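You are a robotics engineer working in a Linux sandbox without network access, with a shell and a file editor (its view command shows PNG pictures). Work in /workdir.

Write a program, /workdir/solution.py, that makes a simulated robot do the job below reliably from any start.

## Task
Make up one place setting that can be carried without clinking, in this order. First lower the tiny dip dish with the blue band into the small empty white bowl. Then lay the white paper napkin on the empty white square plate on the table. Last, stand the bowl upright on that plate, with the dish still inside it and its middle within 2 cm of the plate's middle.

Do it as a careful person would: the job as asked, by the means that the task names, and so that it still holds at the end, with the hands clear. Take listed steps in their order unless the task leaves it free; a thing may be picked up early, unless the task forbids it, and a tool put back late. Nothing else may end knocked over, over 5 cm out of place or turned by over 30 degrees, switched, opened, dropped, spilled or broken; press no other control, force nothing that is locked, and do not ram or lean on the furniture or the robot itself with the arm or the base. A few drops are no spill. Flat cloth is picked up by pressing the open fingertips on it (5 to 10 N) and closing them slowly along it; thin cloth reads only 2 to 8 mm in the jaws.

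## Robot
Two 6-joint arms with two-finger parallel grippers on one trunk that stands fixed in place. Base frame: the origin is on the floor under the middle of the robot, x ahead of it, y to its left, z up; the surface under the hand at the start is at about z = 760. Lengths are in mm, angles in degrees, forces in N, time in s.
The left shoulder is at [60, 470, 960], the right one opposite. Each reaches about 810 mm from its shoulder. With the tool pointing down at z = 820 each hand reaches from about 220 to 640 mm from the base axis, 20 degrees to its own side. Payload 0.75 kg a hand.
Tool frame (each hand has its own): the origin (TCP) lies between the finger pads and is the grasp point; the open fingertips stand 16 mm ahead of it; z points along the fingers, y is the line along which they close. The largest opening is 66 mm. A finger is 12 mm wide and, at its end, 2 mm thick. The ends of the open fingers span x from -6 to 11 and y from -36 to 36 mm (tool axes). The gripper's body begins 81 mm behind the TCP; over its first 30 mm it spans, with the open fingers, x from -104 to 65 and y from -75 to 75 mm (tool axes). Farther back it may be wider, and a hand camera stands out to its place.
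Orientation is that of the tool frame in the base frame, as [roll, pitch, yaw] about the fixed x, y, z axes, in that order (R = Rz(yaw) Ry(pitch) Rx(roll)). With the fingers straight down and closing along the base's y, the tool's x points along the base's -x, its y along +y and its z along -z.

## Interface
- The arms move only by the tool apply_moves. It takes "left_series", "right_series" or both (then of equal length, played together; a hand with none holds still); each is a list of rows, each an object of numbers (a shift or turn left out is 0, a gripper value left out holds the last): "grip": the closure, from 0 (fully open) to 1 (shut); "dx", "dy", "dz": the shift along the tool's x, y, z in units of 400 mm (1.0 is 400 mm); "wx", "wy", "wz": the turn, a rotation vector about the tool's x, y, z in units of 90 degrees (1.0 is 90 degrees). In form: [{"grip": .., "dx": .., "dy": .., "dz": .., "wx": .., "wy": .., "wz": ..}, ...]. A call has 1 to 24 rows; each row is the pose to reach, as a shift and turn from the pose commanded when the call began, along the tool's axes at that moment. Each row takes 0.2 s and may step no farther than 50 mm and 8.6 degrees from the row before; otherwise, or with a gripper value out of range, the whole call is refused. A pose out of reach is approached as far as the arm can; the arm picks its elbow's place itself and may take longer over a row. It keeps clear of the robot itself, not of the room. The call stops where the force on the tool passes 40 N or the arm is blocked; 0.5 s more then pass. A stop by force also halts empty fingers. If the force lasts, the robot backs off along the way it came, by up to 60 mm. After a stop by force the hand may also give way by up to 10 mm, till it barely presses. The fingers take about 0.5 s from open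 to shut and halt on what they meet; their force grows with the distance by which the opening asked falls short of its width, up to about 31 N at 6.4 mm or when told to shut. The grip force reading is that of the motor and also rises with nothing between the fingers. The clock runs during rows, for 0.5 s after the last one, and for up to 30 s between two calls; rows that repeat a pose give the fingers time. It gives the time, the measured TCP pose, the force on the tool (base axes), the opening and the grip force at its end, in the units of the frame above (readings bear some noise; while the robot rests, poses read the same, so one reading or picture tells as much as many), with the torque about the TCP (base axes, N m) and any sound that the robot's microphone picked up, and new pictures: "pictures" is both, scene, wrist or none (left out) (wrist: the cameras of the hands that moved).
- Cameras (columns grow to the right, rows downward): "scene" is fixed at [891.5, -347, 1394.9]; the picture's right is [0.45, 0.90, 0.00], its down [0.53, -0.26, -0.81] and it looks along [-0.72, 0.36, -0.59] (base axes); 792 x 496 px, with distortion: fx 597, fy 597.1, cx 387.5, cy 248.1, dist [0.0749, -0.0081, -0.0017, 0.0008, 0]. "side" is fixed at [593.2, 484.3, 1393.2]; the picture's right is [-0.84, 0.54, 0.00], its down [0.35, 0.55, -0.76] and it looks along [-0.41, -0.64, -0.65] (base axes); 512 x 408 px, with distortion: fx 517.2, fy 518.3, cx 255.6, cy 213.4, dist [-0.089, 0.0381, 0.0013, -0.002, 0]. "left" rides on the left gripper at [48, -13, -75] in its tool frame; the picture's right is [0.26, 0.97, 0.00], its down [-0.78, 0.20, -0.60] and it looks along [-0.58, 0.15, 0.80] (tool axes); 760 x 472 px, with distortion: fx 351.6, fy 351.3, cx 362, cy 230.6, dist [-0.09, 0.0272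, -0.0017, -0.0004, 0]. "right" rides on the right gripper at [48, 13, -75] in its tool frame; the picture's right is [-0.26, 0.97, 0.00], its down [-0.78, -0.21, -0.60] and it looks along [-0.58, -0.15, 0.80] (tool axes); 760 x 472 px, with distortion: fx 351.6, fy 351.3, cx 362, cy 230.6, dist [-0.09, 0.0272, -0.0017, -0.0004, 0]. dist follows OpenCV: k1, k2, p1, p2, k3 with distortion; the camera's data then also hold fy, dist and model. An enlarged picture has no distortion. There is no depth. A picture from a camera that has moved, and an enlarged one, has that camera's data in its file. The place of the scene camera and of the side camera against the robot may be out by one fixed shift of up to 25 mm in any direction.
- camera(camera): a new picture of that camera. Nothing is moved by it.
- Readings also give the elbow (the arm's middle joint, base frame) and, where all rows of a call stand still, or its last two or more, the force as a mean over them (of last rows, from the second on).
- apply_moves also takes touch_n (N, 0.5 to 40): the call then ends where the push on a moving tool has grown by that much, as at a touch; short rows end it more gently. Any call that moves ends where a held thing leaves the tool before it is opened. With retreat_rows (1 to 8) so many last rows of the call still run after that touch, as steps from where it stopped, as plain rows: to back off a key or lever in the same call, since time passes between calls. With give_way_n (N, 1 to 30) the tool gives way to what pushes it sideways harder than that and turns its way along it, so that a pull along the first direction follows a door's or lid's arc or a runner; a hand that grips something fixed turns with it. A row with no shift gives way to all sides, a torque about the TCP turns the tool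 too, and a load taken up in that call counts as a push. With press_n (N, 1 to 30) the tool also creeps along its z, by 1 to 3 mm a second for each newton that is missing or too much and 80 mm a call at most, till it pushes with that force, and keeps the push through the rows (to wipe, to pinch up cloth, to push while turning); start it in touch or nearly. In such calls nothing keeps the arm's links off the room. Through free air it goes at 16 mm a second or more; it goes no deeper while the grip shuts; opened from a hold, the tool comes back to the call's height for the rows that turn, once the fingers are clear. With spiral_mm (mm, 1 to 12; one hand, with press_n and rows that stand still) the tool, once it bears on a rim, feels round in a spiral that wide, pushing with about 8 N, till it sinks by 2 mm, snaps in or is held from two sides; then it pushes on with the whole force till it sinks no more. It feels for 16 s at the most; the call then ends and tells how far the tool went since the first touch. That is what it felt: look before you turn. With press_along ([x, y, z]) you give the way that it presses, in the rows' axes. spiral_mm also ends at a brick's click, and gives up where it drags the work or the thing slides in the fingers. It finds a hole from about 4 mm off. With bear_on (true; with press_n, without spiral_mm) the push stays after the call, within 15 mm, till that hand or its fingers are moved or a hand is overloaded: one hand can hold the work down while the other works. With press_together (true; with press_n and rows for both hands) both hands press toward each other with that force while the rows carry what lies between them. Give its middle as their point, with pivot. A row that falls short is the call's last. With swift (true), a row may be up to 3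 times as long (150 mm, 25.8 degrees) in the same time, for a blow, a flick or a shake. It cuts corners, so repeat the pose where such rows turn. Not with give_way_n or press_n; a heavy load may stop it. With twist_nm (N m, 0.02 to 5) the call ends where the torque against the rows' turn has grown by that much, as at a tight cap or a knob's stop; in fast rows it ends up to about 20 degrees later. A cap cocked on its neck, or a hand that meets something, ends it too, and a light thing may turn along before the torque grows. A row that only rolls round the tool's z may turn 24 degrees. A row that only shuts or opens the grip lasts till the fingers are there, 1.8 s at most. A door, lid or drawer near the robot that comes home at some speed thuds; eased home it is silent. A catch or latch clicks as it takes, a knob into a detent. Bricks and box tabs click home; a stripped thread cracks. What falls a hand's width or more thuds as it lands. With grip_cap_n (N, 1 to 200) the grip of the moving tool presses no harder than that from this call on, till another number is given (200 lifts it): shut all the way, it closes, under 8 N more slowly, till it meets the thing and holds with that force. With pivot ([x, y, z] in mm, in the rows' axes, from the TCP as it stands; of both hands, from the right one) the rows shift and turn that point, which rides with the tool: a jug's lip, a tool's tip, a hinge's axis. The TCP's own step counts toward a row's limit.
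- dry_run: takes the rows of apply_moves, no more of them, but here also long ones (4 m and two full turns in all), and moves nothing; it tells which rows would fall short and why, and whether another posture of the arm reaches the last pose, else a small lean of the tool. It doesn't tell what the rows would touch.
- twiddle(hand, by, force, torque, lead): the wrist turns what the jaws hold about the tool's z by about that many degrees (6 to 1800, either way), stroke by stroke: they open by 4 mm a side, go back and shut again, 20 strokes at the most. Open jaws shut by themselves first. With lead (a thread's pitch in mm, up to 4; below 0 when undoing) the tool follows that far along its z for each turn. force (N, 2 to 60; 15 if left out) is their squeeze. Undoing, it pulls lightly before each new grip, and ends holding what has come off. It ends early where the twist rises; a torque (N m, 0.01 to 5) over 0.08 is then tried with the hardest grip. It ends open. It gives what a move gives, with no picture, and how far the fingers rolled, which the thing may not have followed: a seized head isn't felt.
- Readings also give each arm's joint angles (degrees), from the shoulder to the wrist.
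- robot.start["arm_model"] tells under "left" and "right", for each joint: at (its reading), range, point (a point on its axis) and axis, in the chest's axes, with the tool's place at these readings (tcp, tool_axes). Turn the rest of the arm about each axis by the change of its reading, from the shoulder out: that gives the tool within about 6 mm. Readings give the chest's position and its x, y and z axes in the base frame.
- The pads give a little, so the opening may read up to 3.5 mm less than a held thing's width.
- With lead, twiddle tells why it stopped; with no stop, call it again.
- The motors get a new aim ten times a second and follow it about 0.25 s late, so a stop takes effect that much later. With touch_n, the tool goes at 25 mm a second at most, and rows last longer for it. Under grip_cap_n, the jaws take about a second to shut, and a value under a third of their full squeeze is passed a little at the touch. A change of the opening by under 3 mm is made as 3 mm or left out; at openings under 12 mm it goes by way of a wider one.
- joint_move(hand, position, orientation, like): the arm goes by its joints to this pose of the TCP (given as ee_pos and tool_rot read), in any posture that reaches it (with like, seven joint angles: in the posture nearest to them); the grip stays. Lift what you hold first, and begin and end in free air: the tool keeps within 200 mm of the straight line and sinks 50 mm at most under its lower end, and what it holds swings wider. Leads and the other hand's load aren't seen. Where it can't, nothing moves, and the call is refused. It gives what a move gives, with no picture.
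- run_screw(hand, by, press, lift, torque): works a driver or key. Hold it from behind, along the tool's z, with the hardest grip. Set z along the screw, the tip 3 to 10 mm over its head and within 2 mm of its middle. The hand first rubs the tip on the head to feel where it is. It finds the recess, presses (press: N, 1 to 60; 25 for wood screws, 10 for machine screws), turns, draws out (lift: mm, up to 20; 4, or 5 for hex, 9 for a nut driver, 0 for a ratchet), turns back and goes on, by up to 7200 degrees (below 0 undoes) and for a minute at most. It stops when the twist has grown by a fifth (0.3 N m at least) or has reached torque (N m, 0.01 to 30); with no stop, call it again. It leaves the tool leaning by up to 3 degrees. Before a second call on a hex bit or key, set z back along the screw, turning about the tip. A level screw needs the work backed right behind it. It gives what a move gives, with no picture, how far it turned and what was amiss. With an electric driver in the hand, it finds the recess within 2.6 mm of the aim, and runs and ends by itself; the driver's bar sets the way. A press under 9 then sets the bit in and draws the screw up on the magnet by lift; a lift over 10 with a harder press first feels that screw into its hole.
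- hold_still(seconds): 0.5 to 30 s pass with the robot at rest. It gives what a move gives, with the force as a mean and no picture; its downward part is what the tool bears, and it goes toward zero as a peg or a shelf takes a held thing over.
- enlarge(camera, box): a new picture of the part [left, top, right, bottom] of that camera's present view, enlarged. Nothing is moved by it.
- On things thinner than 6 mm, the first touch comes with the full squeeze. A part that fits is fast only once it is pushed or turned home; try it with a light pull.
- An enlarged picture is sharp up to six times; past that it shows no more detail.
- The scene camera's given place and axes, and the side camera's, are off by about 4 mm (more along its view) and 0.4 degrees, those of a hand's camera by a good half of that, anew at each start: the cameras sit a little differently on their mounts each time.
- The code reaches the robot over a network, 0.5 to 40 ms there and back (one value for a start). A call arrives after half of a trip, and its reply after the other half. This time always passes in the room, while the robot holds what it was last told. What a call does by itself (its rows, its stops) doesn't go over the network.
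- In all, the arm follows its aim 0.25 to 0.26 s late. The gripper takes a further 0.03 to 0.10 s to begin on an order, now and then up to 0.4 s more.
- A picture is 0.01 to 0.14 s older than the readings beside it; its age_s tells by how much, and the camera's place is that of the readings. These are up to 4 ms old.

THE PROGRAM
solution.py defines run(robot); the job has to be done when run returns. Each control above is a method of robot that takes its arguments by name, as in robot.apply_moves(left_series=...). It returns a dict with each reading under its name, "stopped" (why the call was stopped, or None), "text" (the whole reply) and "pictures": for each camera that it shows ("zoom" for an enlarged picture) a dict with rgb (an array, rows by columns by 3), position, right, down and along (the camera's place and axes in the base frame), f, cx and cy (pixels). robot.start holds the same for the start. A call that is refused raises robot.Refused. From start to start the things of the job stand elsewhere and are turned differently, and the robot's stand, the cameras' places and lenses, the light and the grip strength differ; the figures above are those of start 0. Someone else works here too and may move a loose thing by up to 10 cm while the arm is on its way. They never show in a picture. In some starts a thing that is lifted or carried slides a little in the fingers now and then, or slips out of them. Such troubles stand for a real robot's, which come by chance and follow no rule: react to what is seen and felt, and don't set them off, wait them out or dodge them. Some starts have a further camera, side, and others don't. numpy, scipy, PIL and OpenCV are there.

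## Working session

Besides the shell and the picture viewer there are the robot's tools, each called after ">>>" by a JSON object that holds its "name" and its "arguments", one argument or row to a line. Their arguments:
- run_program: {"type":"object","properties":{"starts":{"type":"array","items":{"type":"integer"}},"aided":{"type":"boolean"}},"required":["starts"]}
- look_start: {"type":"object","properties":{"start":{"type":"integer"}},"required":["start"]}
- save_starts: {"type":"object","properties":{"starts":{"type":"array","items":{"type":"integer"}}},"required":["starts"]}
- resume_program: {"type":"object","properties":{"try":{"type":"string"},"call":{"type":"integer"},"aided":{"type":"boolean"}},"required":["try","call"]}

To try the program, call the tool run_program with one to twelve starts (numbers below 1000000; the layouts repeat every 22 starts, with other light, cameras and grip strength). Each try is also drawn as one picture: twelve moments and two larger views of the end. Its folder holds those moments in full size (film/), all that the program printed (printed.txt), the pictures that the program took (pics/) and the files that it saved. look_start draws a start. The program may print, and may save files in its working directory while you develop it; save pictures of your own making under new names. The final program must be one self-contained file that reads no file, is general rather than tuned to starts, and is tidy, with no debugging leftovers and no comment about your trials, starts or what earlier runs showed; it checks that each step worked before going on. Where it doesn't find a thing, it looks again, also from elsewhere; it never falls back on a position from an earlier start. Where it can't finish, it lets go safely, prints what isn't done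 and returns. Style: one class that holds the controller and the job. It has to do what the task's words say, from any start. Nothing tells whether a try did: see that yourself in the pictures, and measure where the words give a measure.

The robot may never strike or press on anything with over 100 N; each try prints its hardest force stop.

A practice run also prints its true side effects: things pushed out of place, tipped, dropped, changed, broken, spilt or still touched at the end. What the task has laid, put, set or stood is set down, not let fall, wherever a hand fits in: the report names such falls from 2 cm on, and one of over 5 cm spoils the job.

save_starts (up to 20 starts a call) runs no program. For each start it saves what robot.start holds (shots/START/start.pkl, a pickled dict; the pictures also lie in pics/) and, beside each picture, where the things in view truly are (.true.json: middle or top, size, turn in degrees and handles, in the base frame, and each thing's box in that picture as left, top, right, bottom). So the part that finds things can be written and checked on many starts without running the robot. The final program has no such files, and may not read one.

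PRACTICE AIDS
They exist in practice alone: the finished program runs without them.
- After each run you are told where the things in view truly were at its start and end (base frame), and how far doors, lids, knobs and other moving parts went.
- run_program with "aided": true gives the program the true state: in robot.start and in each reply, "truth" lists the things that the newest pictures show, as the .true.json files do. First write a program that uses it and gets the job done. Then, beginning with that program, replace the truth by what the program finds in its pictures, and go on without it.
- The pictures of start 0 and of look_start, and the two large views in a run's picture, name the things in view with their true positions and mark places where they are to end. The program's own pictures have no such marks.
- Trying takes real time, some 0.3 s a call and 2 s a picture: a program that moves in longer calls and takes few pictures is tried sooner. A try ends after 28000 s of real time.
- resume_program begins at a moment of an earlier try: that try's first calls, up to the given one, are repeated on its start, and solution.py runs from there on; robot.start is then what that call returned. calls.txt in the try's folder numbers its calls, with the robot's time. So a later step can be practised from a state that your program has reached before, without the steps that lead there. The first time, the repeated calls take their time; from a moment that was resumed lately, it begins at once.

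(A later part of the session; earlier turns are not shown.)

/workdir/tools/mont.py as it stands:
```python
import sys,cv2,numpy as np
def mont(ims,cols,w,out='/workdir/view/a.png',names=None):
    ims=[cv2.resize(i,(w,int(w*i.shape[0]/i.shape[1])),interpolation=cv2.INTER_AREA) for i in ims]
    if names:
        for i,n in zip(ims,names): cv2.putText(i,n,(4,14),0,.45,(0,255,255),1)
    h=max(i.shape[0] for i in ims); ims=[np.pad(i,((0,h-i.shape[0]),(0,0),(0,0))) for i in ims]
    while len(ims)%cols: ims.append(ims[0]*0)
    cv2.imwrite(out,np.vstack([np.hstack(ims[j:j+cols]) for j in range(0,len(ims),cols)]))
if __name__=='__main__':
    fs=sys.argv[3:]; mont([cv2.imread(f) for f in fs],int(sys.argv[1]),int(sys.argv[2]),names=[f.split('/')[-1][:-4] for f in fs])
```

```bash
cd /workdir && grep -n "napkin b\|survey\|SETBACK" runs/038_start37/log.txt | sed 's/T:.*//; s/lean.*//' | cut -c1-80 | head -34; python3 tools/mont.py 2 640 $(ls runs/038_start37/*scene_napkin.jpg | head -1) $(ls runs/038_start37/*_r_napkin.jpg | sed -n 3,5p)
```

```text
2:[0 t0] right survey 
5:   03_scene_napkin b0.37 s0.69 v0.70 [ 629.1 -393.8  740.5] 
41:   23_r_napkin b0.21 s0.40 v1.00 [ 636.5 -363.7  772.4] 
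42:   24_r_napkin b0.20 s0.43 v1.00 [ 605.  -363.7  761.6] 
43:!!!! SETBACK the napkin is not where it was thought to be ('napkin',)
45:[43 t62] right survey 
46:   25_scene_napkin b0.35 s0.68 v0.68 [ 632.4 -375.2  759.9] 
47:   26_r_napkin b0.11 s0.21 v1.00 [ 466.6 -161.1  738.1] 
48:   27_r_napkin b0.31 s0.51 v1.00 [ 607.8 -378.   788.6] 
49:   28_r_napkin b0.30 s0.55 v1.00 [ 610.6 -358.5  737.2] 
50:   29_l_napkin b0.10 s0.66 v0.46 [ 802.4 -320.8  772.9] 
51:   30_l_napkin b0.24 s0.43 v1.00 [ 772.6 -266.7  784.3] 
52:   31_l_napkin b0.28 s0.39 v1.00 [ 478.  -632.2  736.8] 
53:   32_l_napkin b0.13 s0.58 v0.73 [ 774.9 -250.5  749.7] 
54:!!!! SETBACK found no napkin ()
56:[62 t94] left survey 
57:   33_scene_napkin b0.39 s0.44 v1.00 [310.4 107.8 737. ] 
62:   36_r_napkin b0.12 s0.48 v0.72 [320.  164.4 774.4] 
63:   37_r_napkin b0.34 s0.53 v0.82 [328.9 170.6 755.1] 
64:!!!! SETBACK the napkin is not where it was thought to be ('napkin',)
66:[71 t106] right survey 
67:   38_scene_napkin b0.45 s0.45 v1.00 [323.4 129.1 787.8] 
68:   39_r_napkin b0.15 s0.51 v1.00 [320.2 146.6 788.3] 
69:   40_r_napkin b0.26 s0.40 v1.00 [519.2 224.3 784.2] 
70:   41_r_napkin b0.17 s0.46 v1.00 [339.1 190.  759.8] 
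71:   42_l_napkin b0.46 s0.47 v0.88 [306.3 109.6 737.5] 
72:   43_l_napkin b0.16 s0.31 v1.00 [400.1 -87.5 773.6] 
73:   44_l_napkin b0.08 s0.35 v0.94 [ 249.3 -102.8  770. ] 
74:   45_l_napkin b0.14 s0.34 v0.42 [546.7 237.2 740.6] 
75:!!!! SETBACK found no napkin ()
77:[90 t140] left survey 
78:   46_scene_napkin b0.37 s0.44 v1.00 [306.8 104.6 734.8] 
83:   49_r_napkin b0.21 s0.47 v0.66 [316.7 173.7 765.1] 
84:   50_r_napkin b0.32 s0.51 v0.79 [331.1 176.9 756.2] 
```

View /workdir/view/a.png

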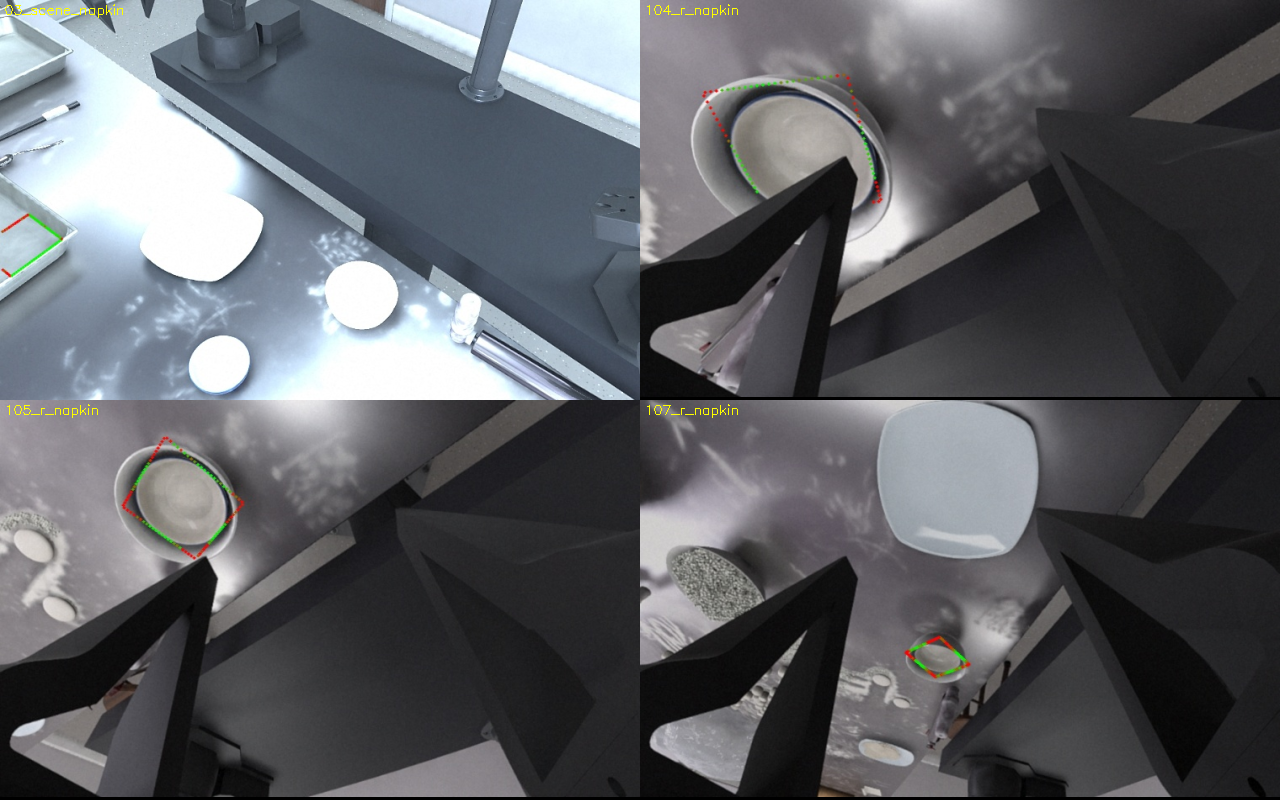

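```bash
cd /workdir && wc -l src/*.py && cat src/job.py
```

```text
    87 src/arm.py
   125 src/arm_old.py
    82 src/arm_v1.py
    91 src/dev.py
    11 src/exp_close.py
    24 src/exp_lag.py
    28 src/exp_lev.py
    18 src/exp_nap.py
    35 src/exp_rel.py
    31 src/exp_wipe.py
   705 src/job.py
   614 src/job_v1.py
   689 src/job_v2.py
   712 src/job_v3.py
   696 src/job_v4.py
   705 src/job_v5.py
   405 src/vision.py
   237 src/vision_old.py
   367 src/vision_v2.py
   376 src/vision_v4.py
   405 src/vision_v5.py
  6443 total


# Degrees by which the walls of the dish and the bowl lean outwards at the rim.
WALL = 13.5
PINCH_DEPTH = {"dish": 13.0, "bowl": 13.0}
SAFE_DEPTH = 5.0
PINCH_OPENING = {"dish": 24.0, "bowl": 21.0}
NAPKIN_OPENING = 32.0
# Both fingertips have to bear for the paper to fold; each new pinch leans the tool a little differently.
NAPKIN_TILTS = (0.0, -2.0, 1.5)
# The way on which the napkin stays taut as it is laid: how far ahead of its end, how high, and the fingers' lean.
NAPKIN_ARC = ((80, 125, 20), (80, 82, 20), (48, 70, 15), (20, 48, 8), (0, 22, 0))
# Height of a carried thing's foot over the table.
CARRY = 33.0
# How deep under the bowl's rim a fingertip has room beside the dish.
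FINGER_ROOM = 11.5
# Height of the bowl's rim over the plate's, when it stands on the napkin.
BOWL_ON_PLATE = HEIGHT["bowl"] - PLATE_DEPTH
# How far from its shoulder a hand takes and puts things with ease.
TAKE_REACH = 690.0
PUT_REACH = 645.0
SURE = {"dish": 0.45, "bowl": 0.45, "plate": 0.45, "napkin": 0.35}
ROUNDS = 24


class PlaceSetting:
    """Puts the dish into the bowl, the napkin on the plate, and the bowl on the napkin."""

    def __init__(self, robot):
        self.robot = robot
        self.readings = robot.start
        self.fixed = [name for name in ("scene", "side") if name in robot.start["pictures"]]
        self.command = {hand: self.read_pose(hand) for hand in SHOULDER}
        self.mount = {hand: mount(robot.start["pictures"][hand], *self.read_pose(hand), robot.start[hand + "_grip_width"])
                      for hand in SHOULDER}
        self.anchored = {hand: False for hand in SHOULDER}
        self.skew = {hand: np.eye(3) for hand in SHOULDER}
        self.more_sag = {hand: np.zeros(len(SAG)) for hand in SHOULDER}
        self.more_friction = {hand: np.zeros(len(SAG)) for hand in SHOULDER}
        self.hand = "right"
        self.held = None
        self.place = {}
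        self.lost = set()
        self.stood = []
        self.ruled_out = {kind: [] for kind in HEIGHT}
        self.marks = {}
        self.pinches = 0
        self.done = [False, False, False]

    def setback(self, what, *lost):
        """The error for a step that has not gone as it should; lost names things to be looked for anew."""
        self.lost.update(lost)
        return RuntimeError(what)

    # ---- Moving the hand that is at work

    def read_pose(self, hand=None):
        hand = hand or self.hand
        axes = Rotation.from_euler("xyz", self.readings[hand + "_tool_rot"], degrees=True).as_matrix()
        return np.array(self.readings[hand + "_ee_pos"], float), axes

    def pose(self):
        """The tool's pose, with the slant taken out that its camera has shown against level rims."""
        position, axes = self.read_pose()
        return position, self.skew[self.hand] @ axes

    def model(self):
        return self.robot.start["arm_model"][self.hand]

    def joints(self):
        return np.array(self.readings[self.hand + "_joint angles"], float)

    def opening(self):
        return self.readings[self.hand + "_grip_width"]

    def lead(self, pose, joints, way):
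        """The command that brings the tool to a pose, with each joint going its way (1, -1, or 0 for at rest)."""
        reach = apart(pose[0] - pose[1][:, 2] * WRIST_TO_TCP, SHOULDER[self.hand])
        here, slopes = kinematics(self.model(), joints)
        sag = SAG + SAG_PER_MM * reach + self.more_sag[self.hand]
        if self.held:
            sag += GIVE[self.held["kind"]] * slopes[2]
        friction = FRICTION + FRICTION_PER_MM * reach + self.more_friction[self.hand]
        return moved(pose, twist(here, kinematics(self.model(), joints + sag + friction * way)[0]))

    def resting(self):
        """The command under which the tool stays where it is."""
        return self.lead(self.read_pose(), self.joints(), 0)

    def anchor(self):
        """Gives the command outright: after a stop or a press it is known only roughly."""
        position, axes = self.command[self.hand] = self.resting()
        self.readings = self.robot.joint_move(
            hand=self.hand, position=position.tolist(), like=self.joints().tolist(),
            orientation=Rotation.from_matrix(axes).as_euler("xyz", degrees=True).tolist())
        self.anchored[self.hand] = True

    def play(self, poses, openings=None, **options):
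        """Plays commanded poses as rows. Returns whether a touch that was asked for ended them."""
        steps, last = [], self.command[self.hand]
        for index, pose in enumerate(poses):
            change = twist(last, pose)
            parts = int(max(np.linalg.norm(change[:3]) / 48, np.linalg.norm(change[3:]) / 8.4)) + 1
            steps += [(moved(last, change * (part + 1) / parts), index) for part in range(parts)]
            last = pose
        for first in range(0, len(steps), 24):
            origin, frame = self.command[self.hand]
            rows = []
            for (position, axes), index in steps[first:first + 24]:
                values = np.r_[frame.T @ (position - origin) / 400, turn_vector(frame.T @ axes) / 90]
                rows.append(dict(zip(ROW_KEYS, map(float, values))))
                if openings is not None:
                    rows[-1]["grip"] = float(np.clip(1 - openings[index] / FULL_OPENING, 0, 1))
            self.readings = self.robot.apply_moves(**{self.hand + "_series": rows}, **options)
            stopped, short = self.readings["stopped"], "out of reach" in self.readings["text"]
            self.command[self.hand] = position, axes
            if stopped or short or "press_n" in options:
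                self.command[self.hand], self.anchored[self.hand] = self.read_pose(), False
            if stopped and "touch_n" in options and "held thing" not in stopped:
                return True
            if stopped or short:
                raise self.setback(stopped or "a pose was out of reach")
        return False

    def follow(self, goals, opening=None, step=35.0, free=True):
        """Takes the tool through poses; the command leads each joint by what holds that joint back.

        Where the hand ends free of all touch, what is left of its lag corrects the lead of later moves.
        """
        hand, model = self.hand, self.model()
        if not self.anchored[hand] and self.read_pose()[0][2] > TABLE + 100:
            self.anchor()
        joints, last = self.joints(), self.read_pose()
        way, farthest, commands = np.zeros(len(joints)), joints, []
        for position, axes in goals:
            for index, pose in enumerate(path(hand, last, (position, self.skew[hand].T @ axes), step)):
                ahead = joints_after(model, joints, twist(last, pose))
                going = (np.abs(ahead - farthest) > 0.1) | ((ahead - farthest) * way > 0)
                way, farthest = np.where(going, np.sign(ahead - farthest), way), np.where(going, ahead, farthest)
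                if index == 0:
                    commands.append(self.lead(last, joints, way))
                commands.append(self.lead(pose, ahead, way))
                joints, last = ahead, pose
        self.play(commands, None if opening is None else [opening] * len(commands))
        if free and self.anchored[hand]:
            lag = np.clip(joints_after(model, self.joints(), twist(self.read_pose(), last)) - self.joints(), -0.6, 0.6)
            self.more_sag[hand] += 0.35 * lag * np.abs(way)
            self.more_friction[hand] = np.clip(self.more_friction[hand] + 0.2 * lag * way, -0.8 * FRICTION, 0.6)

    def move(self, position, axes=None, **options):
        self.follow([(position, self.pose()[1] if axes is None else axes)], **options)

    def settle(self, position, axes, **options):
        """A move that is made good till the tool stands close to the pose."""
        self.move(position, axes, **options)
        for _ in range(2):
            if np.linalg.norm(self.pose()[0] - position) > 2.5:
                self.move(position, axes, step=3)

    def travel(self, position, axes, opening):
        """Takes the empty hand to a pose, on a way above all that stands on the table."""
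        here, frame = self.pose()
        if here[2] < TABLE + 105 and apart(here, position) > 5:
            self.move(within_reach(self.hand, np.r_[here[:2], TABLE + 120], frame), step=20)
        self.move(within_reach(self.hand, position, axes), axes, opening=opening)

    def touch_down(self, position, axes, beyond):
        """Lowers the tool till it bears. Returns how far above the position that was, or None."""
        self.move(position + UP * 9, axes, step=4, free=False)
        origin, frame = self.command[self.hand]
        way_down = max(self.pose()[0][2] - position[2], 0) + beyond + 8
        poses = [(origin - UP * depth, frame) for depth in np.linspace(0, way_down, 25)[1:]]
        return self.pose()[0][2] - position[2] if self.play(poses, touch_n=4) else None

    def grip(self, *openings, **options):
        """Works the fingers while the tool stays put."""
        self.play([self.read_pose() if "press_n" in options else self.resting()] * len(openings), openings, **options)

    def park(self):
        position = SHOULDER[self.hand] * [1, 0.96, 1] + [220, 0, 60]
        if np.linalg.norm(self.pose()[0] - position) > 40:
            self.travel(position, tool_axes(self.hand, np.array([1.0, 0, 0]), 0), FULL_OPENING)

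    def use(self, hand):
        if hand != self.hand:
            self.park()
            self.hand = hand

    def park_both(self):
        self.use("left" if self.hand == "right" else "right")
        self.park()

    # ---- Seeing

    def picture(self, name=None):
        """A picture from a fixed camera, or from the hand at work without its fingers."""
        cam = prepare(self.robot.camera(camera=name or self.hand)["pictures"][name or self.hand])
        if name:
            return cam
        position, axes = self.pose()
        cam.update({key: axes @ value for key, value in self.mount[self.hand].items()})
        cam["position"] += position
        return hide(cam, finger_solids(position, axes, self.opening()))

    def standing(self, kind):
        """A thing's last place, at the height that its rim has on the table or on the plate."""
        place = self.place[kind]
        on_plate = kind != "plate" and "plate" in self.place and apart(place, self.place["plate"]) < 70
        return np.r_[place[:2], TABLE + HEIGHT[kind] + on_plate * (HEIGHT["plate"] - PLATE_DEPTH)]

    def likeliest(self, cams, kind):
        """The place on which pictures agree best for a thing, or None."""
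        near = self.place.get(kind)
        areas = [((480, y), 400) for y in (-400, 400)] if near is None else [(near[:2], 220)]
        seen = [[thing for middle, reach in areas
                 for thing in spot(cam, kind, np.r_[middle, TABLE + HEIGHT[kind]], reach, 30, 1.5, near is None)
                 if thing["belief"] > 0.15 and min(apart(thing["middle"], s) for s in SHOULDER.values()) < 820
                 and all(apart(thing["middle"], wrong) > 60 for wrong in self.ruled_out[kind])] for cam in cams]
        best, place = 0.3, None
        for thing in sum(seen, []):
            alike = [[other for other in things if apart(other["middle"], thing["middle"]) < 50] for things in seen]
            alike = [max(things, key=lambda other: other["belief"]) for things in alike if things]
            weights = np.array([other["belief"] for other in alike])
            if weights.sum() > best:
                best, place = weights.sum(), np.average([other["middle"] for other in alike], 0, weights ** 2)
        return None if place is None else np.r_[place[:2], TABLE + HEIGHT[kind]]

    def survey(self):
        """Finds the lost things roughly: with the fixed cameras, and failing that with the hands' from high up."""
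        self.park_both()
        views = [None] + [(hand, bearing) for hand in ("right", "left") for bearing in (35, 0, 65, -35)]
        for view in views:
            if view is None:
                cams = [self.picture(name) for name in self.fixed]
            else:
                self.use(view[0])
                heading = turn(UP * -CAMERA_SIDE[self.hand] * view[1]) @ [1, 0, 0]
                self.travel(SHOULDER[self.hand] + heading * 400 + UP * 90, tool_axes(self.hand, heading, 10), FULL_OPENING)
                cams = [self.picture()]
            for kind in sorted(self.lost):
                place = self.likeliest(cams, kind)
                if place is not None:
                    self.place[kind] = place
                    self.lost.remove(kind)
            if not self.lost:
                return
        for kind in self.lost:
            self.place.pop(kind, None)
            self.ruled_out[kind] = []
        raise self.setback("found no " + " and no ".join(sorted(self.lost)))

    def sight(self, kind, reach, sure=None):
        """The thing as the hand's camera shows it within reach of its last place, or None."""
        cam, flat = self.picture(), kind == "napkin"
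        things = spot(cam, kind, self.standing(kind), reach, 13, 0.5 if flat else 3.0, flat)
        if not things or things[0]["belief"] < (sure or SURE[kind]):
            return None
        thing = dict(things[0], cam=cam)
        if not flat and lean_of(thing["axes"]) < 8:
            fix, position = swing(thing["axes"][:, 2], UP), self.pose()[0]
            self.skew[self.hand] = fix @ self.skew[self.hand]
            thing.update(middle=position + fix @ (thing["middle"] - position), axes=fix @ thing["axes"],
                         cam=turned(cam, fix, position))
        self.place[kind] = thing["middle"]
        return thing

    def find(self, kind):
        """Looks at a thing from above till it lies well in view."""
        higher = 0.0
        for _ in range(5):
            guess = self.standing(kind)
            heading = self.heading_at(guess)
            if kind in RINGS:
                axes = tool_axes(self.hand, heading, self.pinch_tilt(kind, guess))
                position = guess - heading * RADIUS[kind] - axes @ [-20, 0, 90]
            elif kind == "plate":
                axes = tool_axes(self.hand, heading, WALL)
                position = guess - heading * RADIUS["bowl"] - axes @ [-50, 0, 140]
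            else:
                axes = tool_axes(self.hand, heading, 0)
                position = guess - axes @ [-30, 0, 115]
            self.travel(position + UP * higher, axes, FULL_OPENING)
            thing = self.sight(kind, 140)
            if thing is None and higher:
< truncated lines 308-436 >
... 90):
            heading = turn(UP * CAMERA_SIDE[self.hand] * aside) @ self.heading_at(middle)
            axes = upright @ tool_axes(self.hand, heading, self.pinch_tilt(kind, middle))
            rim = middle - upright @ heading * (RADIUS[kind] - 2.0)
            depth, but = PINCH_DEPTH[kind], ("dish", kind, "napkin")
            cost = abs(aside) / 10 + 3 * apart(rim, within_reach(self.hand, rim, axes))
            cost += 3 * self.crowding(rim, axes, PINCH_OPENING[kind], *but)
            if dish:
                free = rim[2] - (dish["middle"] - swing(UP, dish["axes"][:, 2]) @ heading * RADIUS["dish"])[2] - 1
                depth = float(np.clip(free, 11, depth))
                cost += 2 * max(0, PINCH_DEPTH[kind] - free)
            options.append((cost, rim - axes[:, 2] * (FINGERTIP - depth), axes, depth))
        return min(options, key=lambda option: option[0])[1:]

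    def straddle(self, vessel):
        """Brings the open fingers down astride a rim. Returns the vessel as it is seen from there."""
        kind = vessel["kind"]
        dish = dish_inside(vessel["cam"], vessel) if kind == "bowl" else None
        position, axes, depth = self.pinch_pose(vessel, dish)
        for _ in range(6):
            self.move(position - axes[:, 2] * (depth + 17), axes, opening=PINCH_OPENING[kind], step=15)
            closer = self.sight(kind, 100)
            if closer is None:
                raise self.setback(f"the {kind} is gone from under the fingers")
            shift, vessel = closer["middle"] - vessel["middle"], closer
            position = position + shift
            if np.linalg.norm(level(shift)) > 25:
                position, axes, depth = self.pinch_pose(vessel, None if dish is None else dish_inside(vessel["cam"], vessel))
            if np.linalg.norm(level(shift)) > 8:
                continue
            self.settle(position - axes[:, 2] * (depth + 6), axes, step=4)
            self.move(position, axes, step=4, free=False)
            there = fit(self.picture(), kind, vessel["middle"], vessel["axes"], (5, 5, 2), 0.7)
            aside, reached = self.rim_in_fingers(there)
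            if there["score"] > 0.4 and aside < 7 and abs(depth - reached) < 6:
                if depth - reached > 2:
                    origin, frame = self.command[self.hand]
                    self.play([(origin + axes[:, 2] * (depth - reached), frame)])
                return there
            self.move(self.pose()[0] - axes[:, 2] * (depth + 12), step=6, free=False)
        raise self.setback(f"the {kind}'s rim does not come between the fingers")

    def take(self, vessel):
        """Pinches the rim of the dish or the bowl that the hand is looking at, and lifts it a little."""
        kind, vessel = vessel["kind"], self.straddle(vessel)
        for attempt in range(4):
            if attempt:
                # Too deep a pinch catches the dish's wall where it turns inwards, and is too wide to fit into the bowl.
                self.grip(12, 16, 16)
                self.move(self.pose()[0] - self.pose()[1][:, 2] * 3, step=2, free=False)
            self.grip(16, 12, 12, 8, 8, 8, 4.5, 4.5, 4.5, *[0] * 6)
            if kind == "bowl" or self.opening() < 6:
                break
        if self.opening() < 0.8:
            raise self.setback(f"the fingers shut on no {kind}")
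        position, axes = self.pose()
        self.held = {"kind": kind, "middle": axes.T @ (vessel["middle"] - position), "upright": axes.T @ vessel["axes"][:, 2]}
        rise = max(TABLE + CARRY + HEIGHT[kind] - self.standing(kind)[2], 20)
        self.move(within_reach(self.hand, position + UP * rise, axes), step=8)
        self.look_at_held(SAFE_DEPTH)

    def held_place(self):
        position, axes = self.pose()
        return position + axes @ self.held["middle"]

    def holding(self, middle):
        """The tool's pose that holds the rim level with its middle at a place."""
        axes = tool_axes(self.hand, self.heading_at(middle), WALL)
        axes = swing(axes @ self.held["upright"], UP) @ axes
        return middle - axes @ self.held["middle"], axes

    def carry(self, *middles, step=22.0, free=True):
        poses = [self.holding(middle) for middle in middles]
        self.follow([(within_reach(self.hand, position, axes), axes) for position, axes in poses], step=step, free=free)

    def release(self, *slacks):
        """Opens the fingers by so much and draws them out along the wall that they held."""
        self.place[self.held["kind"]] = self.held_place()
        self.held = None
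        self.grip(*(self.opening() + np.array(slacks)))
        position, axes = self.pose()
        self.move(position - axes[:, 2] * 34, step=5, free=False)

    def set_aside(self, hands):
        """Sets what is held down on a free part of the table."""
        kind = self.held["kind"]
        here = self.held_place()
        place = self.free_spot(kind, here, hands)
        if kind == "napkin":
            self.spread(place, unit(level(place - SHOULDER[self.hand])))
            return
        over_bowl = kind == "dish" and apart(here, self.place["bowl"]) < RADIUS["dish"] + RADIUS["bowl"]
        height = place[2] + (HEIGHT["bowl"] + 15 if over_bowl else CARRY)
        self.carry(np.r_[here[:2], height], np.r_[place[:2], height])
        self.touch_down(*self.holding(place), 25)
        self.release(5, 9, 13, 13)

    # ---- Handling the napkin

    def take_napkin(self, napkin):
        """Pinches an edge of the napkin between a finger on it and a finger beside it, and lifts it."""
        outwards = unit(level(napkin["middle"] - SHOULDER[self.hand]))
        sides = [turn(UP * quarter) @ unit(level(napkin["axes"][:, 0])) for quarter in (0, 90, 180, 270)]
        heading = max(sides, key=lambda way: 10 * way @ outwards - 3 * self.crowding(
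            napkin["middle"] - way * NAPKIN_HALF + UP * FINGERTIP, tool_axes(self.hand, way, 0), NAPKIN_OPENING, "napkin"))
        axes = tool_axes(self.hand, heading, NAPKIN_TILTS[self.pinches % len(NAPKIN_TILTS)])
        floor = self.standing("napkin")[2] - HEIGHT["napkin"]
        tips = napkin_edge(napkin, heading, floor) + UP * FINGERTIP
        for _ in range(3):
            self.move(tips + UP * 48, axes, opening=NAPKIN_OPENING, step=15)
            napkin = self.sight("napkin", 40, 0.25)
            if napkin is None:
                raise self.setback("the napkin is gone from under the fingers")
            before, tips = tips, napkin_edge(napkin, heading, floor) + UP * FINGERTIP
            if apart(before, tips) < 15:
                break
        self.settle(tips + UP * 26, axes, step=8)
        if self.touch_down(tips + UP * 4, axes, 16) is None:
            raise self.setback("the fingers met nothing under the napkin")
        self.pinches += 1
        self.grip(*[NAPKIN_OPENING] * 6, *np.linspace(NAPKIN_OPENING, 0, 12), 0, 0, 0, 0, press_n=6)
        self.grip(0, 0)
        if self.opening() < 0.9:
            raise self.setback("the fingers shut on too little of the napkin")
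        self.held = {"kind": "napkin", "middle": axes.T @ heading * (NAPKIN_HALF - NAPKIN_BITE)}
        self.move(self.pose()[0] + UP * 130 + heading * 20, step=10)
        if self.opening() < 0.4:
            raise self.setback("the napkin stayed behind")

    def spread(self, middle, heading, watched=None):
        """Draws the hanging napkin down and back so that it comes to lie about middle, and lets it go."""
        tips = middle - heading * (NAPKIN_HALF + 6) + UP * FINGERTIP
        arc = [(tips + heading * ahead + UP * height, tool_axes(self.hand, heading, tilt)) for ahead, height, tilt in NAPKIN_ARC]
        arc = [(within_reach(self.hand, position, axes), axes) for position, axes in arc]
        self.follow(arc[:1], step=18)
        if watched and self.has_moved(watched):
            return False
        self.follow(arc[1:], step=8)
        if watched and self.has_moved(watched):
            self.follow(arc[-2::-1], step=12)
            return False
        self.touch_down(tips + UP * 3, arc[-1][1], 16)
        self.place["napkin"], self.held = middle, None
        self.grip(0, 0, 0, *np.linspace(0, NAPKIN_OPENING + 4, 12), *[NAPKIN_OPENING + 4] * 2, press_n=4)
        self.move(self.pose()[0] + UP * 90, step=10, free=False)
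        return True

    # ---- The job. Each step first looks whether it is done, so a second call checks the first.

    def nest_dish(self):
        if not self.hand_for("dish", "bowl"):
            return False
        bowl = self.find("bowl")
        dish = dish_inside(bowl["cam"], bowl)
        if dish:
            self.place["dish"] = dish["middle"]
            return True
        if self.strain(self.hand, "dish", "bowl") > 15 and not self.hand_for("dish", "bowl"):
            return False
        self.mark("bowl")
        self.take(self.find("dish"))
        for _ in range(5):
            self.has_moved("bowl")
            if self.distance(self.hand, "bowl") > PUT_REACH + 20:
                raise self.setback("the bowl is out of reach")
            if self.lower_dish():
                return False
        raise self.setback("the dish does not get into the bowl", "bowl")

    def lower_dish(self):
        """Carries the dish low up to the bowl, over its rim and down. Returns whether it was let go there."""
        bowl, here = self.place["bowl"], self.held_place()
        way, gap = unit(level(bowl - here)), RADIUS["bowl"] + RADIUS["dish"] + 25
        if apart(here, bowl) > gap + 20 and here[2] < bowl[2] + 20:
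            self.carry(np.r_[(bowl - way * gap)[:2], here[2]])
            self.look_at_held(SAFE_DEPTH)
            if self.has_moved("bowl"):
                return False
        over = bowl + UP * (HEIGHT["dish"] + 15)
        self.carry(np.r_[self.held_place()[:2], over[2]], over)
        for heights, reach in (((42, 14), 25), ((0,), 5)):
            seen = glimpse(self.look_at_held(), "bowl", bowl, np.eye(3), reach)
            if seen is None:
                self.carry(np.r_[self.held_place()[:2], over[2]])
                return False
            self.place["bowl"] = bowl = seen["middle"]
            lowest = (bowl + self.heading_at(bowl) * (2.5 + self.opening() / 2)
                      + UP * np.clip(self.held["depth"] - FINGER_ROOM, -3, 3))
            self.carry(*[lowest + UP * height for height in heights], step=5 if heights[0] else 3, free=heights[0] > 0)
        if self.held_place()[2] > lowest[2] + 3.5:
            # The outer finger bears on the bowl and would tip it.
            self.carry(lowest + UP * 5, step=3, free=False)
        self.release(5, 5, 5, 5)
        return True

    def lay_napkin(self):
        self.hand_for("napkin", "plate")
        plate = self.find("plate")
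        if self.pinches:
            middle, size = paper_on(plate["cam"], plate)
            if size > 0.27 and apart(middle, plate["middle"]) < 45:
                return True
        self.mark("plate")
        napkin = self.find("napkin")
        if self.pinches and apart(napkin["middle"], plate["middle"]) < 35:
            return True
        self.take_napkin(napkin)
        self.has_moved("plate")
        outwards = unit(level(self.place["plate"] - SHOULDER[self.hand]))
        heading = max((turn(UP * quarter) @ plate["axes"][:, 0] for quarter in (0, 90, 180, 270)),
                      key=lambda way: way @ outwards)
        for _ in range(5):
            if self.spread(self.place["plate"] - UP * PLATE_DEPTH, unit(level(heading)), "plate"):
                return False
        raise self.setback("the plate does not keep its place", "plate")

    def stand_bowl(self):
        if not self.hand_for("bowl", "plate"):
            return False
        plate = self.find("plate")
        seat = plate["middle"] + UP * BOWL_ON_PLATE
        bowls = spot(plate["cam"], "bowl", seat, 25, 6, 2.0)
        if bowls and bowls[0]["belief"] > SURE["bowl"] and apart(bowls[0]["middle"], seat) < 15:
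            if dish_inside(plate["cam"], bowls[0]):
                return True
        self.mark("plate")
        bowl = self.find("bowl")
        if not dish_inside(bowl["cam"], bowl):
            self.done[0] = False
            raise self.setback("the dish does not show in the bowl", "dish")
        self.take(bowl)
        for _ in range(5):
            self.has_moved("plate")
            if self.distance(self.hand, "plate") > PUT_REACH + 30:
                raise self.setback("the plate is out of reach")
            if self.lower_bowl(plate["axes"]):
                return False
        raise self.setback("the bowl does not come to stand on the plate", "plate")

    def lower_bowl(self, plate_axes):
        """Carries the bowl over the plate's middle and sets it down. Returns whether it was let go there."""
        over = self.place["plate"] + UP * (BOWL_ON_PLATE + 28)
        self.carry(np.r_[self.held_place()[:2], over[2]], over)
        cam = self.look_at_held()
        if self.has_moved("plate"):
            return False
        seen = glimpse(cam, "plate", self.place["plate"], plate_axes, 12)
        if seen:
            self.place["plate"] = seen["middle"]
        position, axes = self.holding(self.place["plate"] + UP * BOWL_ON_PLATE)
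        self.settle(position + UP * 20, axes, step=5)
        if self.touch_down(position, axes, 14) is None or self.has_moved("plate"):
            self.carry(self.held_place() + UP * 28, step=8)
            return False
        self.release(5, 8, 11, 11)
        return True

    def recover(self):
        """Frees the hand without letting anything fall."""
        if self.held and self.opening() > 0.4:
            self.set_aside({self.hand})
        elif self.held:
            self.place[self.held["kind"]], self.held = self.held_place(), None
        if self.pose()[0][2] < TABLE + 105:
            self.grip(*[max(self.opening(), 18)] * 3)
            self.move(self.pose()[0] - self.pose()[1][:, 2] * 35, step=8, free=False)

    def run(self):
        steps = ((self.nest_dish, "the dish is not in the bowl"), (self.lay_napkin, "the napkin is not on the plate"),
                 (self.stand_bowl, "the bowl does not stand in the middle of the plate"))
        self.lost, troubled = set(HEIGHT), False
        for left in range(ROUNDS + 3, 0, -1):
            try:
                if troubled:
                    self.recover()
                    troubled = False
                if all(self.done) or left <= 3:
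                    self.park_both()
                    break
                if self.lost:
                    self.survey()
                index = self.done.index(False)
                self.done[index] = steps[index][0]()
            except (RuntimeError, self.robot.Refused) as trouble:
                print("Setback:", trouble)
                troubled = True
        for done, (_, lack) in zip(self.done, steps):
            if not done:
                print("Not done:", lack)


def run(robot):
    PlaceSetting(robot).run()
```

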